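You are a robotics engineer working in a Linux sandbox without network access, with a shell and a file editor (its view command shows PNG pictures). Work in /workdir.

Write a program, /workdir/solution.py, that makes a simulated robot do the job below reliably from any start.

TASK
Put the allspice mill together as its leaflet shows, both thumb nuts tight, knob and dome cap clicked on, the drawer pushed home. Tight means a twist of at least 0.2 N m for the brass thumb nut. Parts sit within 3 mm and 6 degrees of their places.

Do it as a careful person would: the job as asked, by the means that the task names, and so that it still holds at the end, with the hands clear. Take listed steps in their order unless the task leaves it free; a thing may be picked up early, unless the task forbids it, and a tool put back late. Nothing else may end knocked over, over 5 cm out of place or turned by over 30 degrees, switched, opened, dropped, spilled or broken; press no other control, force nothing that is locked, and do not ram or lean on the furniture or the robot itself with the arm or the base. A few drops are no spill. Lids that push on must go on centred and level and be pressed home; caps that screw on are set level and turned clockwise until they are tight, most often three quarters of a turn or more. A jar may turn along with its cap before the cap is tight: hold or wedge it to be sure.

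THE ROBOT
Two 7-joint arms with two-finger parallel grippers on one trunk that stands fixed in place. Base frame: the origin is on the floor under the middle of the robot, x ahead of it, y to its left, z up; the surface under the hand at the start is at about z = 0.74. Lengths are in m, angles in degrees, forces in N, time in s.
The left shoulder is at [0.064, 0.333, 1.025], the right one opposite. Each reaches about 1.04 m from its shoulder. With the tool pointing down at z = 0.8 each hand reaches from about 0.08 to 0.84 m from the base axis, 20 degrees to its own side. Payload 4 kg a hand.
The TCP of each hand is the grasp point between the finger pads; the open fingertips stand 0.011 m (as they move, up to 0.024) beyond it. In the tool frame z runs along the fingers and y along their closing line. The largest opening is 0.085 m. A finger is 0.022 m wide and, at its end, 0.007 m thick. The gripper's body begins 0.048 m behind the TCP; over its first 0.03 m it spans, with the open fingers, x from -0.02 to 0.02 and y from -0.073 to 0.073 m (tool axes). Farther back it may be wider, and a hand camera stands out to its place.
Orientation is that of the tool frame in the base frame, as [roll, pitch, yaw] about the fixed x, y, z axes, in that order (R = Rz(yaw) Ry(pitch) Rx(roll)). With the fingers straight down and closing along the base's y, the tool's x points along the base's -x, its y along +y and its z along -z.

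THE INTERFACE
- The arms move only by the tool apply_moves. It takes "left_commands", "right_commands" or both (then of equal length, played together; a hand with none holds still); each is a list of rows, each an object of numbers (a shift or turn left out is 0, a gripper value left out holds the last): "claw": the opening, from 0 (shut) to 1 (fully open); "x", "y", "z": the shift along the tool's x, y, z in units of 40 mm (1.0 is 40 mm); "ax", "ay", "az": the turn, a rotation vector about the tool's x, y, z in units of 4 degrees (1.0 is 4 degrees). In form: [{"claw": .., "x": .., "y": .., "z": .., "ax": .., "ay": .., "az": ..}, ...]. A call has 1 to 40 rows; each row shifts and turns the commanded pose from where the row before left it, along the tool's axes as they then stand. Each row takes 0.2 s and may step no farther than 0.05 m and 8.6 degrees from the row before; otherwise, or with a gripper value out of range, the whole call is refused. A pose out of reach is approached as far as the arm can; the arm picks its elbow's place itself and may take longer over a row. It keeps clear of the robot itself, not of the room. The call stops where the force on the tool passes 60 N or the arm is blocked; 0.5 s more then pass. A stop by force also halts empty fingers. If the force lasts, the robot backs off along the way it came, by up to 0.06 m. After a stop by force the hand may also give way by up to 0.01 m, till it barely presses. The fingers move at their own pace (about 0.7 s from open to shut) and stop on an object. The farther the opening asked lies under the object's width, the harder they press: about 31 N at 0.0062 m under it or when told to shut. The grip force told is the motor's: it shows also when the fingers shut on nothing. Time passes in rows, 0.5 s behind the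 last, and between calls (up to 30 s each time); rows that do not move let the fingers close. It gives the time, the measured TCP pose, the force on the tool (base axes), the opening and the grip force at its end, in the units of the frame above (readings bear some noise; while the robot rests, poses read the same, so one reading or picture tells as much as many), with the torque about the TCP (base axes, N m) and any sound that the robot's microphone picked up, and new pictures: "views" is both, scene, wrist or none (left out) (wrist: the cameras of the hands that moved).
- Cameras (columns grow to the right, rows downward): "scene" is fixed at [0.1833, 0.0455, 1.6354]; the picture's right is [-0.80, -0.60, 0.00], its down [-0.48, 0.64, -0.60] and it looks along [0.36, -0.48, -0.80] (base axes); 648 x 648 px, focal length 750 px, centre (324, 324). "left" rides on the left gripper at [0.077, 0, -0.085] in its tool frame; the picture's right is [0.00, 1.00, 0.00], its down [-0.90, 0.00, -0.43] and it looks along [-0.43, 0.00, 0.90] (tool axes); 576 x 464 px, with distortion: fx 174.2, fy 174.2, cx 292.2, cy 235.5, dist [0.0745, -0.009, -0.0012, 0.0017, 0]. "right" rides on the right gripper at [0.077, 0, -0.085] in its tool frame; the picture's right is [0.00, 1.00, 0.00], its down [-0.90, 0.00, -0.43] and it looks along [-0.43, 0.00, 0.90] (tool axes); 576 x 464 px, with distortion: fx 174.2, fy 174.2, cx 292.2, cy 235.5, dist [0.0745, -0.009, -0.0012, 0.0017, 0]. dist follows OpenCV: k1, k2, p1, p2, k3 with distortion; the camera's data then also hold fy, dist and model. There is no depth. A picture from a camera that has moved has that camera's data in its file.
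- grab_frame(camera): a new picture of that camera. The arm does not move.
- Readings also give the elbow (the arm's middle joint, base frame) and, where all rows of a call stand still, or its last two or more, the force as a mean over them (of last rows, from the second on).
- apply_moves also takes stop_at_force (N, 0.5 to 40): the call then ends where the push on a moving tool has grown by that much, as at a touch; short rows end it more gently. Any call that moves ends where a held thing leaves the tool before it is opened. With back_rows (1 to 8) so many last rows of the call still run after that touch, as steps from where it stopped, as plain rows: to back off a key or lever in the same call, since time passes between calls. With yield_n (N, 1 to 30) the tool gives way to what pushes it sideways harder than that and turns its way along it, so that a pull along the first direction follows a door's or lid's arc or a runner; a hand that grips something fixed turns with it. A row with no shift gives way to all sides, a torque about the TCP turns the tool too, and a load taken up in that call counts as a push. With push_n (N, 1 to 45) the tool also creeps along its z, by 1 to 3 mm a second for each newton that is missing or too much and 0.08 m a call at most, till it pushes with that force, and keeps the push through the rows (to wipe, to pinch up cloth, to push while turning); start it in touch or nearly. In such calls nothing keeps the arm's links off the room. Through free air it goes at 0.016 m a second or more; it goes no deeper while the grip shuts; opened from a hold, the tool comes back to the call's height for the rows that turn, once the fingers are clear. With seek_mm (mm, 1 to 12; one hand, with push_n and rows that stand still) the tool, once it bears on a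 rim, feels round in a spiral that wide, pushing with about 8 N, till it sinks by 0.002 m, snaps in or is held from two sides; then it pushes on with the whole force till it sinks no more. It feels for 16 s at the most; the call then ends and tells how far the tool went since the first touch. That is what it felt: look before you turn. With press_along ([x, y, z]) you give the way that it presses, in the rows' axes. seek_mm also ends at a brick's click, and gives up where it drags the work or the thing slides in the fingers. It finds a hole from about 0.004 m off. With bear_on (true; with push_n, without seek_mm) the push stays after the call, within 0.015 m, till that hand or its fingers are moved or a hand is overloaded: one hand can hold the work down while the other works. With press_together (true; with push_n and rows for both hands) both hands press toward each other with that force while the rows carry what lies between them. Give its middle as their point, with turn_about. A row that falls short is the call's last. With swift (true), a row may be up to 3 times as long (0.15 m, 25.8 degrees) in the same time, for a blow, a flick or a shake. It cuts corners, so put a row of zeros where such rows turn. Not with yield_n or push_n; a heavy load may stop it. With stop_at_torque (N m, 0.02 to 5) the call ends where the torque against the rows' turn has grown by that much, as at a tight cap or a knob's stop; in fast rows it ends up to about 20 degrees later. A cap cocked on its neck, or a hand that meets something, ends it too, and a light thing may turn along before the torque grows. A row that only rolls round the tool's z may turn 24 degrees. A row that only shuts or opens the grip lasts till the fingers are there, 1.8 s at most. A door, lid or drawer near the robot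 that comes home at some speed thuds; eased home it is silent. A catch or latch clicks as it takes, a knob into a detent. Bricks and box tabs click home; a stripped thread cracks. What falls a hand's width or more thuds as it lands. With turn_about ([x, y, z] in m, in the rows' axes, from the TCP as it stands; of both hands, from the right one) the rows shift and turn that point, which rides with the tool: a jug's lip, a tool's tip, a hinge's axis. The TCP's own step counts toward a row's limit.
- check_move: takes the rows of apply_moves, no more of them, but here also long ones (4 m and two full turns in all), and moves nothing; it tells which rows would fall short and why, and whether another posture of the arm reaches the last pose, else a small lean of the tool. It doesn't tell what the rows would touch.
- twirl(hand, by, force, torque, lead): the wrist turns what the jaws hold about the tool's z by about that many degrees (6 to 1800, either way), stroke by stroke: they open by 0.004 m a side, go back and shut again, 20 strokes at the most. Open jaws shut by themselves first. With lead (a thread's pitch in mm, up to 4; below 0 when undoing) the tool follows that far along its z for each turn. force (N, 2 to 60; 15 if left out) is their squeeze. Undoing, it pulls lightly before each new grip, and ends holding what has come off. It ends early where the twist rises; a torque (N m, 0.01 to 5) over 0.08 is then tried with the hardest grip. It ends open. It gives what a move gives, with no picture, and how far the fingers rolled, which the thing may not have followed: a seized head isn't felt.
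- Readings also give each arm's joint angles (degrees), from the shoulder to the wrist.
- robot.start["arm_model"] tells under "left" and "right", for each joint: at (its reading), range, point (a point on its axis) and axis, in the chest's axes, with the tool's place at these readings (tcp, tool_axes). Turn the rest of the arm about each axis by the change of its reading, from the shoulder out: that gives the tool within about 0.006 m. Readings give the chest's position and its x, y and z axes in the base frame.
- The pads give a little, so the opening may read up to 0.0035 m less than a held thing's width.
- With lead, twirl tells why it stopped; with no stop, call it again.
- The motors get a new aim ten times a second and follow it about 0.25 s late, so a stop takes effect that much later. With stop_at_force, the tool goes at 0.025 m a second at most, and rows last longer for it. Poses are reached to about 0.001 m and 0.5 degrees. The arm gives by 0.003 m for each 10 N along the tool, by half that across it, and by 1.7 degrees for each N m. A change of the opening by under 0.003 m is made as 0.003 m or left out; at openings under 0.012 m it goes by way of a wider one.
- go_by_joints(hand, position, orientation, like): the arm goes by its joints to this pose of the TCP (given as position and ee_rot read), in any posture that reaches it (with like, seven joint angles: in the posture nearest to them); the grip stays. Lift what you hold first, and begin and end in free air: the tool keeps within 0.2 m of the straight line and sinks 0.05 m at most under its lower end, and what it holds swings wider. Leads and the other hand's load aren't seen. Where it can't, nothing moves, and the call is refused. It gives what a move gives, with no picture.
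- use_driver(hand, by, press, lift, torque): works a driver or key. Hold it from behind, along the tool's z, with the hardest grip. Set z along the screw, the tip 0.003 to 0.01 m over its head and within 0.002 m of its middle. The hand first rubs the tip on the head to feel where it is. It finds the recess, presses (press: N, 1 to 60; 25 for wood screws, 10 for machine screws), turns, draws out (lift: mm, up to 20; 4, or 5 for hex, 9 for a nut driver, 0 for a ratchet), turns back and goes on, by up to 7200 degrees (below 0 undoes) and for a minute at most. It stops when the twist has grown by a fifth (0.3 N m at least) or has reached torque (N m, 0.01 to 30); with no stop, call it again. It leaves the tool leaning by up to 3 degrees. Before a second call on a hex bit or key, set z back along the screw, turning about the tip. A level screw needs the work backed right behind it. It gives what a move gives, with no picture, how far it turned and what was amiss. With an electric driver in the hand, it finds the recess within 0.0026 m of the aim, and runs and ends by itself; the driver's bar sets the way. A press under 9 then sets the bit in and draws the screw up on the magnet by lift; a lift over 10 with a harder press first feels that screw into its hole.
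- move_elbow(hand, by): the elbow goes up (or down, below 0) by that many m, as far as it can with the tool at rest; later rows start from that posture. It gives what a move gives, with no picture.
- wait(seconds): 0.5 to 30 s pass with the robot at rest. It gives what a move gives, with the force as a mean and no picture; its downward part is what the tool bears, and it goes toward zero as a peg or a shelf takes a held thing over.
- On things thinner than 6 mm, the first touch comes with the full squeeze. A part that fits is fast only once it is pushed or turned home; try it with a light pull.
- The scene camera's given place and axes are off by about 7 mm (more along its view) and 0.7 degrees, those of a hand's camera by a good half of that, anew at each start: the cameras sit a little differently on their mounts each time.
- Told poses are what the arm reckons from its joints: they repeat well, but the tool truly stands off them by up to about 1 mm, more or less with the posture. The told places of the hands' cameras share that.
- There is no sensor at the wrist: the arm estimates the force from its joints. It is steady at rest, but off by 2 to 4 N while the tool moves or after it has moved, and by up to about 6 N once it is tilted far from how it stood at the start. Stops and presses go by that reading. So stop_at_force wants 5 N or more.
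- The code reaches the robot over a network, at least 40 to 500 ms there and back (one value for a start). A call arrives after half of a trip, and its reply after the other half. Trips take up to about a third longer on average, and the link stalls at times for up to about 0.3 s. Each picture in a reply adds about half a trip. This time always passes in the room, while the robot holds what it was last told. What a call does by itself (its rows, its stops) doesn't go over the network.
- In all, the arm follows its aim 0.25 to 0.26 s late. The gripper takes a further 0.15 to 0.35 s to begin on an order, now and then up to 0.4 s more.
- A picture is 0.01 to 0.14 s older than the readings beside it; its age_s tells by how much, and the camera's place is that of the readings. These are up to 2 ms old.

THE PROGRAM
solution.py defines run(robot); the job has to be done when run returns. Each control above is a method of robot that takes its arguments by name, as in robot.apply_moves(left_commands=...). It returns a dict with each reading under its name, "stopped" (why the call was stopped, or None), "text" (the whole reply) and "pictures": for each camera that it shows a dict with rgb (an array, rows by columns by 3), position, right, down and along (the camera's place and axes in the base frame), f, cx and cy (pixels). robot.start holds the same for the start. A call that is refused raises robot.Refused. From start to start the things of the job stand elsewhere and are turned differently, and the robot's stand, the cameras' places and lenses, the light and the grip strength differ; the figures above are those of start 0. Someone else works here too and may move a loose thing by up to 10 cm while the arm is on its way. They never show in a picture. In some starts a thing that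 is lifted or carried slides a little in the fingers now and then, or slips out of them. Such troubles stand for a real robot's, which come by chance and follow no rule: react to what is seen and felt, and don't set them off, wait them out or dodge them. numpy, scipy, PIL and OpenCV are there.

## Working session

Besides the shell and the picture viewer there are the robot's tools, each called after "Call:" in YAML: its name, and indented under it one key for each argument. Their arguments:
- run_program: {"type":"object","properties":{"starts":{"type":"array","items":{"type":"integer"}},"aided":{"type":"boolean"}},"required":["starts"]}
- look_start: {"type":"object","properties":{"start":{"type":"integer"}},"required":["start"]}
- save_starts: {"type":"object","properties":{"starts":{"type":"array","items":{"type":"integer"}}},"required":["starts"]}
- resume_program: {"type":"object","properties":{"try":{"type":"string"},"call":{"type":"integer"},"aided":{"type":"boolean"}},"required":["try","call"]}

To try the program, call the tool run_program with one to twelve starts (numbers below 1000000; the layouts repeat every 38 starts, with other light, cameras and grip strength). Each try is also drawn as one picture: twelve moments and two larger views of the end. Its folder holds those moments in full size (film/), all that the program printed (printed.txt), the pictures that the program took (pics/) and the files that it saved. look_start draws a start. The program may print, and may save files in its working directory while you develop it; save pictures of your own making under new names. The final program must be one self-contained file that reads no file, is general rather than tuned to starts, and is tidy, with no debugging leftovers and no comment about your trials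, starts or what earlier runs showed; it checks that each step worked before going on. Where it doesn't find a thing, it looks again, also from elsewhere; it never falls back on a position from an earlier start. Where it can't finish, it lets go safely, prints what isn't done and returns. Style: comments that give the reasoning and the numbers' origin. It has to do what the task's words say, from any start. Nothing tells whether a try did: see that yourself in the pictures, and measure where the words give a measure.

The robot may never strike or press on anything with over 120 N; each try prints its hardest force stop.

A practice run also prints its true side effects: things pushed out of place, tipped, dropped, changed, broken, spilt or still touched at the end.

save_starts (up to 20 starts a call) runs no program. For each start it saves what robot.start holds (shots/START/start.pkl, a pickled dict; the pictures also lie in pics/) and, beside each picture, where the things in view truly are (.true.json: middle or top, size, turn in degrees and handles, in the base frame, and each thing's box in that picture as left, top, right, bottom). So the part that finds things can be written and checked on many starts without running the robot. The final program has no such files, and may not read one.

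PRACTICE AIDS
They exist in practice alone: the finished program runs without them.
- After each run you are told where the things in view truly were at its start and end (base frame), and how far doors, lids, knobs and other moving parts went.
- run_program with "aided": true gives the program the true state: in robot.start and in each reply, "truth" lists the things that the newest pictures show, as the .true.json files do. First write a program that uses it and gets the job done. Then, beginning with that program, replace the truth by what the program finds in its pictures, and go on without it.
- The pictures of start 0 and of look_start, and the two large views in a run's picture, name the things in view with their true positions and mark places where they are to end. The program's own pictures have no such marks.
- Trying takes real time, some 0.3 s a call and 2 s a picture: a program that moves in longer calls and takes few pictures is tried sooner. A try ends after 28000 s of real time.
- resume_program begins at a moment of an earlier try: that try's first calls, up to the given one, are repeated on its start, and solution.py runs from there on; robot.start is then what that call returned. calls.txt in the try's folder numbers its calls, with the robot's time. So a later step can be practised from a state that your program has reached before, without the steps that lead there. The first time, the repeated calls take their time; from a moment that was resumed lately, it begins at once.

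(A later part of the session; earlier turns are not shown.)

```bash
cd /workdir && cat src/f_hand.py src/i_bench.py
```

```text
# ---------------------------------------------------------------------------
# The arm
# ---------------------------------------------------------------------------

FINGERS_DOWN = pose(turn=(0, 180, 0))


def tool_pose(place, yaw, tilt=0.0):
    """Fingers down. At yaw 0 the camera is on the robot's side; a tilt above 0 lowers the camera."""
    return pose(place) @ flat(yaw=yaw) @ pose(turn=(0, -tilt, 0)) @ FINGERS_DOWN


def tool_angles(T):
    """Yaw and tilt of a tool pose."""
    return np.degrees(np.arctan2(-T[0, 1], T[1, 1])), np.degrees(np.arctan2(-T[2, 0], -T[2, 2]))


def between(A, B, step=45.0, turn_step=8.0):
    """Poses along the straight way from A to B; the default steps are just under a row's limits."""
    shift, turn = B[:3, 3] - A[:3, 3], turn_of(inv(A) @ B)
    n = max(int(np.ceil(max(norm(shift) / step, norm(turn) / turn_step))), 1)
    return [moved(A, shift * k / n) @ pose(turn=turn * k / n) for k in range(1, n + 1)]


def read_pose(reply, side):
    T = pose(np.asarray(reply[side + '_position']) * 1000)
    T[:3, :3] = Rotation.from_euler('xyz', reply[side + '_ee_rot'], degrees=True).as_matrix()
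    return T


def rows_through(start, poses):
    steps = [inv(A) @ B for A, B in zip([start, *poses], poses)]
    return [dict(zip(('x', 'y', 'z', 'ax', 'ay', 'az'), np.r_[s[:3, 3] / 40, turn_of(s) / 4].round(5).tolist())) for s in steps]


class Trouble(Exception):
    """A step didn't work, but may when it is tried again."""


class Astray(Trouble):
    """Things aren't where they were thought to be, so the bench has to be surveyed anew."""


class Hand:
    """The right hand."""

    def __init__(self, robot):
        self.robot = robot
        self.mount, self.biases, self.heard = TOLD_MOUNT, [], ''
        joints = robot.start['arm_model']['right']
        shoulder, elbow, wrist = np.array(joints['point'])[1::2] * 1000
        self.shoulder = np.array(robot.start['chest position']) * 1000 + shoulder @ np.array(robot.start['chest axes'])
        self.length = norm(np.array(joints['tcp']) * 1000 - wrist)
        self.upper_arm, self.forearm = norm(elbow - shoulder), norm(wrist - elbow)
        self.reach = self.upper_arm + self.forearm - 15  # a little short of a straight elbow
        self.note(robot.start)
        self.aim = self.T

    def note(self, reply):
        self.reply = reply
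        self.T = read_pose(reply, 'right')
        yaw, self.tilt = tool_angles(self.T)
        wound = self.middle_yaw(self.T) + reply['right_joint angles'][6]
        self.yaw = wound + wrap(yaw - wound)  # counted along with the last joint, so beyond a full turn
        self.width, self.force = reply['right_width'] * 1000, np.array(reply['right_ft_force'])
        text = reply.get('text', '')
        self.stopped = reply.get('stopped') or ('out of reach' if 'out of reach' in text else None)
        self.heard += ''.join(row for row in text.splitlines() if row.startswith('heard'))

    def send(self, rows, width=None, look=False, **options):
        """Run the rows; tells whether the arm got to the end of them."""
        if width is not None:
            rows[0]['claw'] = float(np.clip(width / OPEN, 0, 1))
        for i in range(0, len(rows), 40):
            if look and i + 40 >= len(rows):
                options['views'] = 'wrist'
            try:
                self.note(self.robot.apply_moves(right_commands=rows[i:i + 40], **options))
            except self.robot.Refused as refusal:
                raise Trouble(f'a move was refused ({refusal})') from refusal
            if self.stopped or 'push_n' in options:
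                self.aim = self.T
            if self.stopped:
                return False
        return True

    def follow(self, poses, width=None, **options):
        """Go through the poses, counted from the measured pose so that errors don't add up.

        Friction leaves the arm up to 1 mm behind its aim. Making up for all of that would overshoot, so half is left."""
        start = moved(self.T, np.clip((self.aim - self.T)[:3, 3], -1, 1) / 2)
        self.aim = poses[-1]
        return self.send(rows_through(start, poses), width, **options)

    def go(self, T, step=45.0, **options):
        return self.follow(between(self.T, T, step), **options)

    def stay(self, rows, **options):
        """Rows that stand still, for the pushing and feeling that the arm does by itself."""
        return self.send([dict(z=0.0) for _ in range(rows)], **options)

    def grip(self, width):
        return self.stay(1, width=width)

    def roll(self, yaw, **options):
        """Turn the upright tool about its own axis to this yaw; such rows may turn by 24 degrees."""
        count = int(abs(yaw - self.yaw) / 23) + 1
        return self.send([dict(az=float(self.yaw - yaw) / count / 4) for _ in range(count)], **options)

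    def view(self):
        """The picture from where the hand stands."""
        pictures = self.reply.get('pictures') or {}
        picture = pictures['right'] if 'right' in pictures else self.robot.grab_frame(camera='right')['pictures']['right']
        view = View(picture, self.width, self.mount)
        # The camera's told place is the steadier reading, but lies a constant way off the arm's own.
        self.biases.append(self.T[:3, 3] - view.tool[:3, 3])
        view.tool = moved(view.tool, np.median(self.biases, axis=0))
        return view

    def middle_yaw(self, T):
        """The yaw at which the last joint is in the middle of its range, with the hand at T."""
        return 180 + np.degrees(np.arctan2(*(T[:3, 3] - self.shoulder)[1::-1]))

    def yaw_at(self, T):
        """The yaw of T, counted so that it lies within the last joint's range."""
        return self.middle_yaw(T) + wrap(tool_angles(T)[0] - self.middle_yaw(T))

    def strain(self, T, rise=0.0):
        """A cost for how near the joints come to their ends at T and on the way up from it; under 1 is comfortable."""
        spare = min(self.spare(T), self.spare(moved(T, rise * UP)))
        twist = abs(self.yaw_at(T) - self.middle_yaw(T))  # the joint ends at 175
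        bend = self.wrist_bend(T)  # this one at 117
        return (max(1 - spare / 25, 0) ** 2 + max(-spare, 0) * 5
                + max((twist - 120) / 38, 0) ** 4 + max((bend - 95) / 15, 0) ** 4)

    def wrist(self, T):
        """The wrist's place from the shoulder, with the tool at T."""
        return T[:3, 3] - self.length * T[:3, 2] - self.shoulder

    def wrist_bend(self, T):
        """The angle between the forearm and the tool, with the elbow up."""
        x, y, z = self.wrist(T)
        far = norm((x, y, z))
        dip = np.arccos(np.clip((far ** 2 + self.forearm ** 2 - self.upper_arm ** 2) / (2 * far * self.forearm), -1, 1))
        slope, bearing = np.arcsin(z / far) - dip, np.arctan2(y, x)
        forearm = np.array([np.cos(slope) * np.cos(bearing), np.cos(slope) * np.sin(bearing), np.sin(slope)])
        return np.degrees(np.arccos(np.clip(forearm @ T[:3, 2], -1, 1)))

    def spare(self, T):
        """How much farther the arm could stretch at this pose, or fold, whichever is less."""
        far = norm(self.wrist(T))
        return min(self.reach - far, far - 270)  # the elbow's stop keeps the wrist about 245 mm from the shoulder

    def within_reach(self, T):
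        """T, drawn level toward the shoulder or away from it as far as the arm needs."""
        wrist = self.wrist(T)
        level = norm(wrist[:2])
        wanted = np.clip(level, *np.sqrt(np.maximum(np.array([270, self.reach]) ** 2 - wrist[2] ** 2, 0)))
        return moved(T, (*wrist[:2] * (wanted / level - 1), 0))

    def way_to(self, goal, pace):
        """Poses from here to the goal, which turn the way that keeps the last joint in its range."""
        start = np.r_[self.T[:3, 3], self.yaw, self.tilt]
        change = np.r_[goal[:3, 3], self.yaw_at(goal), tool_angles(goal)[1]] - start
        count = int(max(norm(change[:2]) / pace, norm(change[3:]) / 7.5)) + 1
        return [tool_pose(x[:3], *x[3:]) for x in np.linspace(start, start + change, count + 1)]

    def through(self, corners, pace=45.0, **options):
        """Go straight from corner to corner. A corner that is given twice makes a pause, so that it isn't cut."""
        corners = [self.T, *map(self.within_reach, corners)]
        return self.follow([T for A, B in zip(corners, corners[1:]) for T in between(A, B, pace + 3, 8.4)], **options)


# ---------------------------------------------------------------------------
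# What stands where, and moving about above it
# ---------------------------------------------------------------------------

LOOKOUT = 250  # above the table: the camera sees half of the bench, and the fingers clear the mill and the signs


class Bench:
    def __init__(self, hand):
        self.hand = hand
        self.table, self.stand, self.clutter = TABLE, None, np.zeros((0, 3))
        self.box, self.placed, self.loose = None, [], []
        self.held, self.hold = None, None  # the part in the hand, and its pose in the tool's frame
        self.surveys, self.first_views, self.laid_out = 0, None, None  # laid out: the parts as they were first seen

    @property
    def parts(self):
        return [p for p in (self.box, *self.placed, *self.loose) if p and not p.lost]

    def obstacles(self, *without):
        return np.vstack([self.clutter] + [p.points for p in self.parts if p not in without])

    def headroom(self, poses):
        """How high the hand, with what it holds, is above whatever lies within 20 mm of it, at each of the poses."""
        def squares(points):
            return tuple(np.clip(np.int32((points[:, :2] + (500, 1400)) / 5), 0, 399).T)

        points, tops = self.obstacles(self.held), np.full((400, 400), self.table + 10)  # stereo misses lower things
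        np.maximum.at(tops, squares(points), points[:, 2])
        tops = ndimage.maximum_filter(tops, 9)
        own = np.vstack([hand_points(0), hand_points(OPEN)] if self.held is None else
                        [hand_points(self.held.width), apply(self.hold, self.held.rims)])
        return np.array([np.min(points[:, 2] - tops[squares(points)]) for points in (apply(T, own) for T in poses)])

    def travel(self, goal, width=None, look=True):
        """Go up, across above all that is in the way, and down to the goal. A part is carried low and at half pace."""
        hand = self.hand
        pace, margin = (25, 15) if self.held else (45, 30)
        if apart(hand.T, goal) < 12 and abs(hand.yaw_at(goal) - hand.yaw) < 10:
            corners = [goal]
        else:
            way = hand.way_to(goal, pace)
            heights = np.array([T[2, 3] for T in way])
            if self.held:
                heights[1:-1] = heights.min()
            for _ in range(3):  # a pose that is raised may have to come nearer, and so pass over other things
                way = [hand.within_reach(moved(T, (z - T[2, 3]) * UP)) for T, z in zip(way, heights)]
                needed = np.maximum(heights, ndimage.maximum_filter1d(heights + margin - self.headroom(way), 3))
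                heights = np.minimum(np.maximum.accumulate(needed), np.maximum.accumulate(needed[::-1])[::-1])
            way = [moved(T, (z - T[2, 3]) * UP) for T, z in zip(way, heights)]
            corners = [way[0], *way, way[-1], goal]
        arrived = hand.through(corners, pace, width=width, look=look)
        self.check_hold()
        if not arrived:
            raise Trouble(f'the arm stopped on its way ({hand.stopped})')

    def check_hold(self):
        """The pads give by up to 3.5 mm; a narrower opening means that the part is gone."""
        if self.held and (self.hand.width < self.held.width - 5 or 'left the tool' in str(self.hand.stopped)):
            part, self.held = self.held, None
            part.T, part.lost = self.hand.T @ self.hold, True
            raise Trouble(f'the {part.name} slipped out of the fingers')

    def look_from(self, T):
        """A picture from about this pose: from higher or nearer, if things or the arm's reach ask for it."""
        for _ in range(3):
            T = self.hand.within_reach(moved(T, max(15 - self.headroom([T])[0], 0) * UP))
        self.travel(T, None if self.held else OPEN)
        return self.hand.view()

    def look_round(self, place, back):
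        """Three pictures from a place, with the camera to three sides of it."""
        middle = self.hand.middle_yaw(pose(place))
        turns = (-100, 0, 100) if self.hand.yaw < middle else (100, 0, -100)
        return [self.look_from(tool_pose(place, middle + turn) @ flat(back)) for turn in turns]

    def sweep(self, yaw=90):
        """Pictures of the whole bench, about 90 mm apart: along a near line, and back along an arc at full reach."""
        height, stops = TABLE + LOOKOUT, []
        for y in np.linspace(-90, -720, 8):
            stops.append(tool_pose((420, y, height), yaw))
        for bearing in np.linspace(-30, 26, 8):
            stops.append(tool_pose(apply(flat(*self.hand.shoulder[:2], height, bearing), (655, 0, 0)), yaw + bearing))
        return [self.look_from(T) for T in stops]

    def survey(self):
        """Find the box, the loose parts and whatever else stands about.

        Every other time the camera is on the hand's other side, so that it sees what was hidden before."""
        views = self.sweep(270 if self.surveys % 2 else 90)
        self.surveys += 1
        self.first_views = self.first_views or list(views)
        if not self.box:
            self.use_mount(mount_of(finger_sight(views)[1]), views)
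        self.clutter = relief(views, self.table)
        if self.placed:
            self.find_mill(views)
        else:
            self.find_box(views)
        plan, self.loose = Plan(views), [part for part in self.loose if not part.lost]
        found = [(merit, name, T) for name in LOOKS if self.lacks(name) for merit, T in sightings(plan, name, self.table)]
        known = len(self.loose)
        for _, name, T in sorted(found, key=lambda f: -f[0]):  # where two parts claim a thing, the surer one gets it
            if self.lacks(name) and self.is_free(T):
                self.loose.append(Part(name, lug_turn(views, T) if name == 'burr' else T))
        self.clutter = relief(views, self.table, [p.points for p in self.parts])
        self.find_stand()
        if self.laid_out is None:
            self.laid_out = [copy.copy(p) for p in self.parts]
        else:  # from afar, a part that has fallen on its head looks upright
            for part in self.loose[known:]:
                part.lost = not self.examine(part, part.T)

    def find_stand(self):
        """Stereo misses much of the stand, so the two parts on it have to tell where it is."""
        bridge, spindle = (next((p for p in self.loose if p.name == name), None) for name in ('bridge', 'spindle'))
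        if self.stand is None and bridge and spindle:
            self.stand = max(bridge.T, bridge.T @ flat(yaw=180), key=lambda T: (inv(T) @ spindle.T)[1, 3])
        if self.stand is not None:
            board = np.insert(grid((78, 6), (50, 5)) + STAND.middle[:2], 2, STAND.spans[2][1], axis=1)
            self.clutter = np.vstack([self.clutter, apply(self.stand, board)])

    def lacks(self, name):
        return sum(p.name == name for p in self.parts) < 1 + (name == 'nut')

    def find_box(self, views):
        """Find the bare box, and measure the camera's mount on it. Adds three near pictures to the views."""
        boxes = sightings(Plan(views), 'box', self.table)
        if not boxes:
            raise Trouble("the mill's box wasn't found")
        B = boxes[0][1]
        close = self.look_round(apply(B, (0, 0, 185)), 10)
        B = fit_upright(best_outlines(close, SHAPES['box'], B), B, 5, 2)[0]
        B = max(B, B @ flat(yaw=180), key=lambda T: opening_mark(views + close, T))
        mount, B = calibrate(views + close, close + [o.view for o in best_outlines(views, SHAPES['box'], B)], B)
        views += close
        self.use_mount(mount, views)
        self.table, self.box = B[2, 3], Part('box', B)

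    def find_mill(self, views):
        """Find the box with the parts on it: where it was, unless it matches clearly better elsewhere."""
        def fitted(B, bonus=0.0):
            on_it = [(p.shape, B @ inv(self.box.T) @ p.T) for p in self.placed]
            B, merit = fit_upright(best_outlines(views, SHAPES['box'], B, on_it), B, 5, 4)
            return merit + bonus, B

        others = [max(T, T @ flat(yaw=180), key=lambda B: opening_mark(views, B))
                  for _, T in Plan(views).candidates(SHAPES['box'], self.table, LOOKS['box'].levels, 180, 3)]
        self.shift_mill(max(fitted(self.box.T, 0.1), *map(fitted, others), key=lambda m: m[0])[1])

    def shift_mill(self, B):
        change = B @ inv(self.box.T)
        for part in (self.box, *self.placed):
            part.T = change @ part.T

    def use_mount(self, mount, views):
        self.hand.mount = mount
        for view in (*views, *self.first_views):
            view.mount = mount

    def is_free(self, T, *without):
        """Whether no known part takes up this place."""
        return all(p.shape.distance(apply(inv(p.T), T[:3, 3] + 3 * UP)) > 3 and apart(p.T, T) > 12
                   for p in self.parts if p not in without)

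    def spot(self, part, view):
        """Measure a part's place in a near picture; tells whether it is still there."""
        merit, T = recognise([view], part.name, part.T, 9)
        if merit < LOOKS[part.name].least:
            return False
        T = recognise([view], part.name, T, 1)[1]
        part.T = part.home = lug_turn([view], T) if part.name == 'burr' else T
        return True

    def floors(self, place, reach):
        """The heights on which something may lie that is within reach of a place: the table, the stand, the box."""
        floors = [self.table]
        for T, (x, y, z) in ((self.stand, STAND.spans), (self.box.T, SHAPES['box'].solids[2].spans)):
            if T is not None and Block(x, y, (-1e3, 1e3)).distance(apply(inv(T), (*place, 0))) < reach:
                floors.append(T[2, 3] + z[1])
        return floors

    def examine(self, part, T):
        """Look from three sides at a part that lies at about T, and find how it lies. Tells whether it is there."""
        place = apply(T, part.shape.middle)
        views = self.look_round(place + 90 * UP, 20)
        reach = 60 if part.name in LONG else 0
        merit, T = locate(views, part.name, place[:2], self.floors(place[:2], reach), 16)
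        if merit < 0.3 or not self.is_free(T @ pose(part.shape.middle), part):
            return False
        if lean_of(T) < 4:
            T = flat(*T[:3, 3], yaw_of(T))
            T = lug_turn(views, T) if part.name == 'burr' else T
        part.T = part.home = T
        return True

    def search(self, part):
        """Find a part that has fallen or been moved: among the things that weren't there at the first sweep."""
        if part is self.box:
            raise Astray("the box isn't where it was")
        known = [(p.shape, p.T) for p in self.parts]
        taken = [old.points for old in self.laid_out if all(apart(old.T, p.T) > 1.5 for p in self.parts)]
        views = [new_edges(view, first, self.table, known, taken) for view, first in zip(self.sweep(), self.first_views)]
        size = max(part.shape.radius, part.shape.height / 2) * (0.6 if part.name in LONG else 1)
        found = [locate(views, part.name, place, self.floors(place, size + 20), size / 2 + 8)
                 for place in new_things(views, self.table + 12, size)]
        for merit, T in sorted(found, key=lambda f: -f[0])[:3]:
            if merit > 0.1 and self.examine(part, T):
                part.lost = False
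                return
        raise Astray(f"the {part.name} isn't to be found")

    def open_places(self, part, keep_off=np.zeros((0, 3))):
        """Places among the laid-out parts, well within reach, where a part can be set down: the openest and nearest first."""
        points = np.vstack([self.obstacles(part), keep_off])[:, :2]
        area = cv2.convexHull(np.float32([p.T[:2, 3] for p in self.laid_out]))
        places = [p for p in part.T[:2, 3] + grid((600, 25), (600, 25))
                  if cv2.pointPolygonTest(area, p.tolist(), True) > -40
                  and self.hand.spare(tool_pose((*p, self.table + 100), 0)) > 40]
        return sorted(places, key=lambda p: norm(p - part.T[:2, 3]) / 20 - min(norm(points - p).min(), part.shape.radius + 60))
```

```bash
cd /workdir && cat src/h_grips.py src/j_handling.py
```

```text
# ---------------------------------------------------------------------------
# Choosing how to hold a part
# ---------------------------------------------------------------------------

# width: between the pads; tip: the fingertips' height above the part's foot; floor: the least height of their
# corners, to clear what the part is set into; closing: the tool's yaw on the part (None: any); at: where on it.
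Grip = collections.namedtuple('Grip', 'width tip floor closing at tilts',
                              defaults=(1.5, None, (0, 0), (0, -10, 10, -20, 20, -30, 30, -40)))
GRIPS = dict(
    box=Grip(48, 66.5, tilts=(0,)),  # by its collar, which is so low that the fingertips must rest on the top
    burr=Grip(40, 9, 8.5, 0),  # between the lugs, above the collar
    spindle=Grip(8, 70),
    hopper=Grip(56.5, 40),  # so high that the palm stays clear of the spindle's top
    bridge=Grip(24, 1.5, 1.5, 0),
    nut=Grip(26, 3),
    bush=Grip(19, 9.5, 9.5),
    ring=Grip(34, 2),
    crank=Grip(20, 2, 1.5, 0),  # by its hub
    cap=Grip(17.5, 4),
    knob=Grip(25, 9),
    drawer=Grip(51.6, 20, 1.5, 90, (0, -4)),  # by its sides, near its centre of weight
)
OTHER_GRIPS = dict(crank=[Grip(20, 6.5, 6.5, 90)])  # with one finger above its arm
GAP = 6.5  # between each open finger and the part
HOVER = 55  # above a grip: the open fingers then clear the tallest loose part, and the camera sees it from near
WRIST = (Block((40, 100), around(20), (-115, -76)),  # the camera, the housing above it, a plug and the wrist itself
         Block((30, 80), around(46), (-175, -125)), Block((-53, 0), around(20), (-135, -85)),
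         Lathe(*[(45, z) for z in range(-340, -69, 30)]))


class Part:
    def __init__(self, name, T):
        self.name, self.shape, self.grip = name, SHAPES[name], GRIPS[name]
        self.T = self.home = T  # where it is, and where it can be put back
        self.lost = False
        self.width = self.grip.width  # the opening at which it was last gripped
        self.misses = []  # tool poses in which it couldn't be gripped
        self.turned, self.clicked = 0.0, False  # how far the fingers have screwed it on; whether it has snapped on
        self.rims = np.vstack([s.edges(np.array([1e4, 0, 1e4]), 4.0)[:, :3] for s in self.shape.solids] + [self.shape.points])

    @property
    def points(self):
        return apply(self.T, self.rims)

    @property
    def rest(self):
        """Which of its resting poses it is in; 0 is upright."""
        if self.name == 'spindle':  # it only stands in a hole
            return int(lean_of(self.T) > 4)
        ups = [pose(turn=turn)[2, :3] for turn in RESTS[self.name]]
        up = (norm(self.T[2, :2]), 0, self.T[2, 2]) if self.name in ROUND else self.T[2, :3]
        return int(np.argmax(np.dot(ups, up)))

    def miss_cost(self, tool):
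        return 3 * sum(apart(tool, miss) < 15 and norm(turn_of(inv(miss) @ tool)) < 25 for miss in self.misses)


def grip_pose(grip, yaw, tilt):
    """The tool's pose in the frame of a part that it holds."""
    # A tilted finger touches the part near its lower corner, which must stay above the floor.
    touch = (5 * np.sign(tilt), 0, fingertip(grip.width))
    height = max(grip.tip, grip.floor + 6 * abs(np.sin(np.radians(tilt))))
    return tool_pose((*grip.at, height), yaw, tilt) @ pose(np.negative(touch))


@functools.cache
def hand_points(width):
    return np.vstack([s.corners() for s in (*gripper_blocks(width), *WRIST)]
                     + [s.edges(None, 25)[:, :3] for s in (gripper_blocks(width)[0], *WRIST[:3])])


def crowding(T, width, points, lifts=(0, 20, 45, 80)):
    """A cost for how near the hand comes to these points when it is lowered to T; under 1 is comfortable."""
    points = points[norm(points[:, :2] - T[:2, 3] + 150 * T[:2, 2]) < 130 + 200 * norm(T[:2, 2])]
    if not len(points):
        return 0.0
    local = apply(inv(T), np.vstack([points - lift * UP for lift in lifts]))
    gaps = np.array([solid.distance(local).min() for solid in (*gripper_blocks(width), *WRIST)])
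    return float(np.sum(np.clip(1 - gaps / 12, 0, None) ** 2 / 4 + np.clip(-gaps, 0, None)))


# Where a fallen part is pinched: on the middle of its widest band; the spindle on its shaft, the crank on its hub.
PINCHES = dict(burr=(0, 0, 12), spindle=(0, 0, 68), hopper=(0, 0, 23), nut=(0, 0, 9), bush=(0, 0, 13.5), ring=(0, 0, 7),
               cap=(0, 0, 7), knob=(0, 0, 17), crank=(0, 0, 6.8), drawer=(0, 10, 19.5))
STEEPEST = -55, 35  # tilts at which the plug behind the gripper and the camera still clear the table


def fallen_grips(part):
    """Ways to grip a fallen part: the opening, the tool's yaw, and the tilt that turns the part a quarter toward upright.

    The pads close level and square to the side that is to come up."""
    upright, quarter = (pose(turn=turn)[2, :3] for turn in RESTS[part.name][:2])
    side = upright if part.rest == 1 else quarter
    width = dict(crank=13.6, drawer=39)[part.name] if part.rest > 2 else GRIPS[part.name].width
    for spin in range(0, 360, 30) if part.name in ROUND and part.rest == 2 else [0]:
        x, y, z = (part.T @ flat(yaw=spin))[:3, :3] @ side
        heading, lean = np.degrees(np.arctan2(y, x)), np.degrees(np.arccos(z))
        yield width, heading, lean
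        yield width, heading + 180, -lean


def pinch_pose(part, width, yaw, tilt, then):
    """The tool's pose on a fallen part: as deep as the fingertips' corners allow, at this tilt and at the one to come."""
    middle = tool_pose(apply(part.T, PINCHES[part.name]), yaw, tilt)
    offsets = grid((8, 2), (4, 1)) + (0, 5)  # of the fingertip from the pinch: along the tool's x and z
    corners = []
    for angle in (tilt, then):
        lowest = apply(tool_pose((0, 0, 0), yaw, angle) @ inv(middle), part.points)[:, 2].min()
        sin, cos = np.sin(np.radians(angle)), np.cos(np.radians(angle))
        corners.append(-lowest - offsets @ (sin, cos) - 9.5 * abs(sin))  # half a finger's width, less its rounding
    cost = 5 * np.maximum(0.5 - corners[0], 0) + np.maximum(-corners[1], 0) / 2 + np.abs(offsets[:, 0]) / 10 - offsets[:, 1] / 4
    x, z = offsets[cost.argmin()]
    return middle @ pose((x, 0, z - fingertip(width)))


# ---------------------------------------------------------------------------
# Handling parts
# ---------------------------------------------------------------------------

class Handling(Bench):
    def choose_grip(self, part, goals, cost_at_goal):
        """The tool's pose on the part that suits best, both where the part lies and at one of the goals."""
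        best, known = (np.inf, None), {}
        points = np.vstack([self.obstacles(part), part.points[part.rims[:, 2] > part.grip.tip + 40]])
        for extra, grip in enumerate((part.grip, *OTHER_GRIPS.get(part.name, ()))):
            yaws = range(0, 360, 15) if grip.closing is None else (grip.closing, grip.closing + 180)
            for tilt, yaw in itertools.product(grip.tilts, yaws):
                if (cost := extra + abs(tilt) / 10) > best[0]:
                    break
                G = grip_pose(grip, yaw, tilt)
                cost += self.pick_cost(part, part.T @ G, grip.width, points)
                keys = [(tilt, round(yaw_of(inv(goals[0]) @ goal) + yaw) % 360) for goal in goals]
                known.update({key: cost_at_goal(goal @ G) for key, goal in zip(keys, goals) if key not in known})
                best = min(best, (cost + min(known[key] for key in keys), G), key=lambda b: b[0])
        return best[1]

    def pick_cost(self, part, tool, width, points):
        return self.hand.strain(tool, HOVER) + crowding(tool, width + 2 * GAP, points) + part.miss_cost(tool)

    def take(self, part, goals, cost_at_goal):
        """Look at the part from just above, until it is where it was thought to be; then grip it."""
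        for _ in range(8):
            if part.lost:
                self.search(part)
            if part.rest and part.name == 'spindle':  # it can't stand on the table, so it stays in the tilted hand
                return self.take_fallen(part, [goals[0][:3, 3]], cost_at_goal)
            if part.rest:
                self.lay_down(self.take_fallen(part, *self.open_floor(part)))
                continue
            G, thought = self.choose_grip(part, goals, cost_at_goal), part.T
            self.travel(moved(part.T @ G, HOVER * UP), part.grip.width + 2 * GAP)
            part.lost = not self.spot(part, self.hand.view())
            if not part.lost and apart(thought, part.T) < 5 and abs(yaw_of(inv(thought) @ part.T)) < 10:
                return self.grasp(part, G, part.grip.width)
        raise Trouble(f"the {part.name} couldn't be made out")

    def grasp(self, part, G, width):
        """From above the part, go down to the pose G on it, where it is so wide, and grip it."""
        hand, goal = self.hand, part.T @ G
        if self.lower(moved(goal, 15 * UP)):
            self.lower(goal)
        if norm((hand.T - goal)[:3, 3]) < 2.5:
            hand.grip(width - 10)  # 6 mm under the width gives the full squeeze
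            if -4.5 < hand.width - width < (9 if part.rest else 2):  # a fallen burr may be caught by its lugs
                # The pads centre the part and square it up; along them it stays as it stood.
                off = inv(hand.T) @ goal
                keeps_turn = part.name in ROUND and not part.rest
                self.held, part.width = part, width
                self.hold = self.first_hold = pose(off[:3, 3] * (1, 0, 1), turn_of(off) * (0, 1, keeps_turn)) @ inv(G)
                return
        part.misses.append(goal)
        self.let_go(width)
        part.lost = part.rest > 0 and not self.examine(part, part.T)
        raise Trouble(f"the {part.name} wasn't gripped")

    def plan_turn(self, part, places, cost_at_goal, turning=True):
        """The best way to grip a fallen part and set it down at one of the places, turned a quarter toward upright.

        Gives the cost, the opening and the tool's two poses."""
        hand, points, plans = self.hand, np.vstack([self.obstacles(part), part.points]), []
        in_place = turning and part.name == 'spindle'  # high above the table, where the hand may lie flat

        def tilt_cost(tool, width):
            body = hand_points(width)[hand_points(width)[:, 2] < -20]
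            return (tool_angles(tool)[1] / 55) ** 4 + max(self.table + 10 - apply(tool, body)[:, 2].min(), 0) / 2

        for (width, yaw, turn), tilt in itertools.product(fallen_grips(part), range(STEEPEST[0], STEEPEST[1] + 1, 5)):
            wanted = tilt + turn * turning
            then = np.clip(wanted, *((-85, 50) if in_place else STEEPEST))
            if abs(then - wanted) <= (0 if in_place else 12):  # from so small a lean a part settles by itself
                tool = pinch_pose(part, width, yaw, tilt, then)
                cost = abs(then - wanted) / 12 + tilt_cost(tool, width) + self.pick_cost(part, tool, width, points)
                plans.append((cost, width, tool, then))
        best = np.inf, None, None, None
        for cost, width, tool, then in sorted(plans, key=lambda plan: plan[0])[:8]:
            hold = inv(tool) @ part.T
            for (rank, place), twist in itertools.product(enumerate(places), range(-90, 91, 30) if turning else [0]):
                if cost + rank / 10 < best[0]:
                    goal = tool_pose((0, 0, 0), hand.middle_yaw(pose(place)) + twist, then)
                    foot = (goal @ hold)[:3, 3] if in_place else (
                        *apply(goal @ hold, part.shape.middle)[:2], apply(goal @ hold, part.rims)[:, 2].min())
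                    goal = moved(goal, np.subtract(place, foot))
                    total = cost + rank / 10 + abs(twist) / 200 + tilt_cost(goal, width) / (1 + 3 * in_place) + cost_at_goal(goal)
                    best = min(best, (total, width, tool, goal), key=lambda b: b[0])
        return best

    def take_fallen(self, part, places, cost_at_goal):
        """Grip a fallen part so that it can be turned, and give the tool's pose for that.

        Where the part lies awkwardly, it is laid in the open first."""
        cost, *plan = self.plan_turn(part, places, cost_at_goal)
        if cost > 5:
            easier, *detour = self.plan_turn(part, *self.open_floor(part), turning=False)
            if easier < cost - 2:
                self.lay_down(self.grip_fallen(part, *detour))
                if not part.rest:
                    raise Trouble(f'the {part.name} has tipped while it was moved')
                cost, *plan = self.plan_turn(part, places, cost_at_goal)
        if cost == np.inf:
            raise Trouble(f"the {part.name} can't be set upright")
        return self.grip_fallen(part, *plan)

    def open_floor(self, part):
        """A few open places on the table, well apart, and the cost of a tool pose there."""
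        places, points = [], self.obstacles(part)
        for place in self.open_places(part):
            if len(places) < 6 and all(norm(place - other[:2]) > 60 for other in places):
                places.append(np.r_[place, self.table])
        return places, lambda tool: self.hand.strain(tool, HOVER) + crowding(tool, part.grip.width + 2 * GAP, points)

    def grip_fallen(self, part, width, tool, goal):
        self.travel(moved(tool, HOVER * UP), width + 2 * GAP, look=False)
        self.grasp(part, inv(part.T) @ tool, width)
        return goal

    def lay_down(self, tool):
        """Lower the held part with the tool at about this pose until it touches, let it settle, and see how it lies."""
        part = self.held
        self.travel(moved(tool, 25 * UP), look=False)
        self.lower(moved(tool, -3 * UP))
        part.T = self.hand.T @ self.hold
        self.let_go(part.width)
        if not self.examine(part, part.T):
            part.lost = True
            raise Trouble(f'the {part.name} rolled away')

    def lower(self, goal, force=6, way=-UP):
        """Line up with the goal, then go to it gently along `way`. Tells whether nothing was met.

        The estimated force drifts, so a stop only counts if the hand gets no farther on a second try."""
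        hand = self.hand
        for attempt in range(4):
            left = (goal - hand.T)[:3, 3] @ way
            start = moved(goal, -max(left - 1, 0) * way) if attempt == 0 else hand.T
            poses = between(hand.T, start, 4) + between(start, moved(start, ((goal - start)[:3, 3] @ way) * way), 4)
            arrived = hand.follow(poses, stop_at_force=force)
            self.check_hold()
            if arrived:
                return True
            if hand.stopped == 'out of reach':
                raise Trouble("the arm doesn't reach")
            if not 1.5 < (goal - hand.T)[:3, 3] @ way < left - 1.5:
                break
        return False

    def sink(self, seat, rims, slack, seek=3, way=-UP):
        """Bring the held part to within `slack` of the seat, feeling for the hole wherever it bears on a rim."""
        hand, goal = self.hand, seat @ inv(self.hold)

        def left():
            return (goal - hand.T)[:3, 3] @ way

        hand.go(moved(goal, -min(rims[0] + 12, left()) * way))
        # Halts just before each rim show how far the arm has strayed, which the next leg takes out.
        for before_seat in (*np.add(rims, 3), -1.5):
            if before_seat < left() - 1 and not self.lower(moved(goal, -before_seat * way), way=way):
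                break
        for _ in range(3):
            if (before := left()) <= slack or not seek:
                break
            hand.stay(3, push_n=9, seek_mm=seek, press_along=(way @ hand.T[:3, :3]).tolist())
            self.check_hold()
            if left() > before - 1:
                break
        return left() <= slack

    def rise(self, by, **options):
        top = moved(self.hand.T, by * UP)
        return self.hand.through(between(self.hand.T, top, 30), **options)

    def let_go(self, width, rise=HOVER):
        self.held = None
        self.hand.grip(width + 2 * GAP)
        self.rise(rise, look=True)

    def fit_hold(self, views):
        """The held part's pose as it was gripped, its best pose if it slid, and how much better that one matches.

        Between flat pads it can only slide along them and turn about the line of the squeeze."""
        part, pads = self.held, flat(z=fingertip(self.held.width) - 5)
        fingers = [(Shape(*gripper_blocks(part.width)), flat())]

        def outlines(T):
            return [Outline(view.but(tool=flat(), field=view.field), part.shape, T, fingers, held=True) for view in views]

        kept, match = fit(outlines(self.first_hold), self.first_hold, (0.5, 0.2, 0.15, 0.2, 0.5, 0), frame=pads)
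        lower = moved(self.first_hold, -4 * self.hand.T[2, :3])  # it slides down rather than up
        slid = fit(outlines(lower), lower, (1, 0.2, 5, 0.2, 5, 0), (3, 0, 7, 0, 12, 0), pads)[0]
        slid, other = fit(outlines(slid), slid, (1, 0.2, 3, 0.2, 3, 0), frame=pads)
        return kept, slid, other - match

    def measure_hold(self, view):
        """See how the part sits in the hand. What lies behind it can mimic a slide, so a slide has to show twice."""
        hand = self.hand
        kept, slid, gain = self.fit_hold([view])
        if gain > 0.05:
            here = hand.T
            self.travel(moved(here, (-30, 0, 25)))
            kept, slid, gain = self.fit_hold([view, hand.view()])
            self.travel(here, look=False)
        self.hold = slid if gain > 0.07 else kept

    def put_back(self):
        """Set the held part down where it was taken from."""
        part = self.held
        if part.rest:
            return self.lay_down(part.home @ inv(self.hold))
        turns = range(0, 360, 30) if part.name in ROUND else [0]
        home = min((part.home @ flat(yaw=yaw) for yaw in turns), key=lambda T: self.hand.strain(T @ inv(self.hold)))
        self.travel(moved(home @ inv(self.hold), HOVER * UP))
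        self.measure_hold(self.hand.view())
        self.sink(home, (7,), 3, seek=3 * (part.name == 'spindle'))  # its pin has to find the stand's hole
        part.T = home
        self.let_go(part.width)
```

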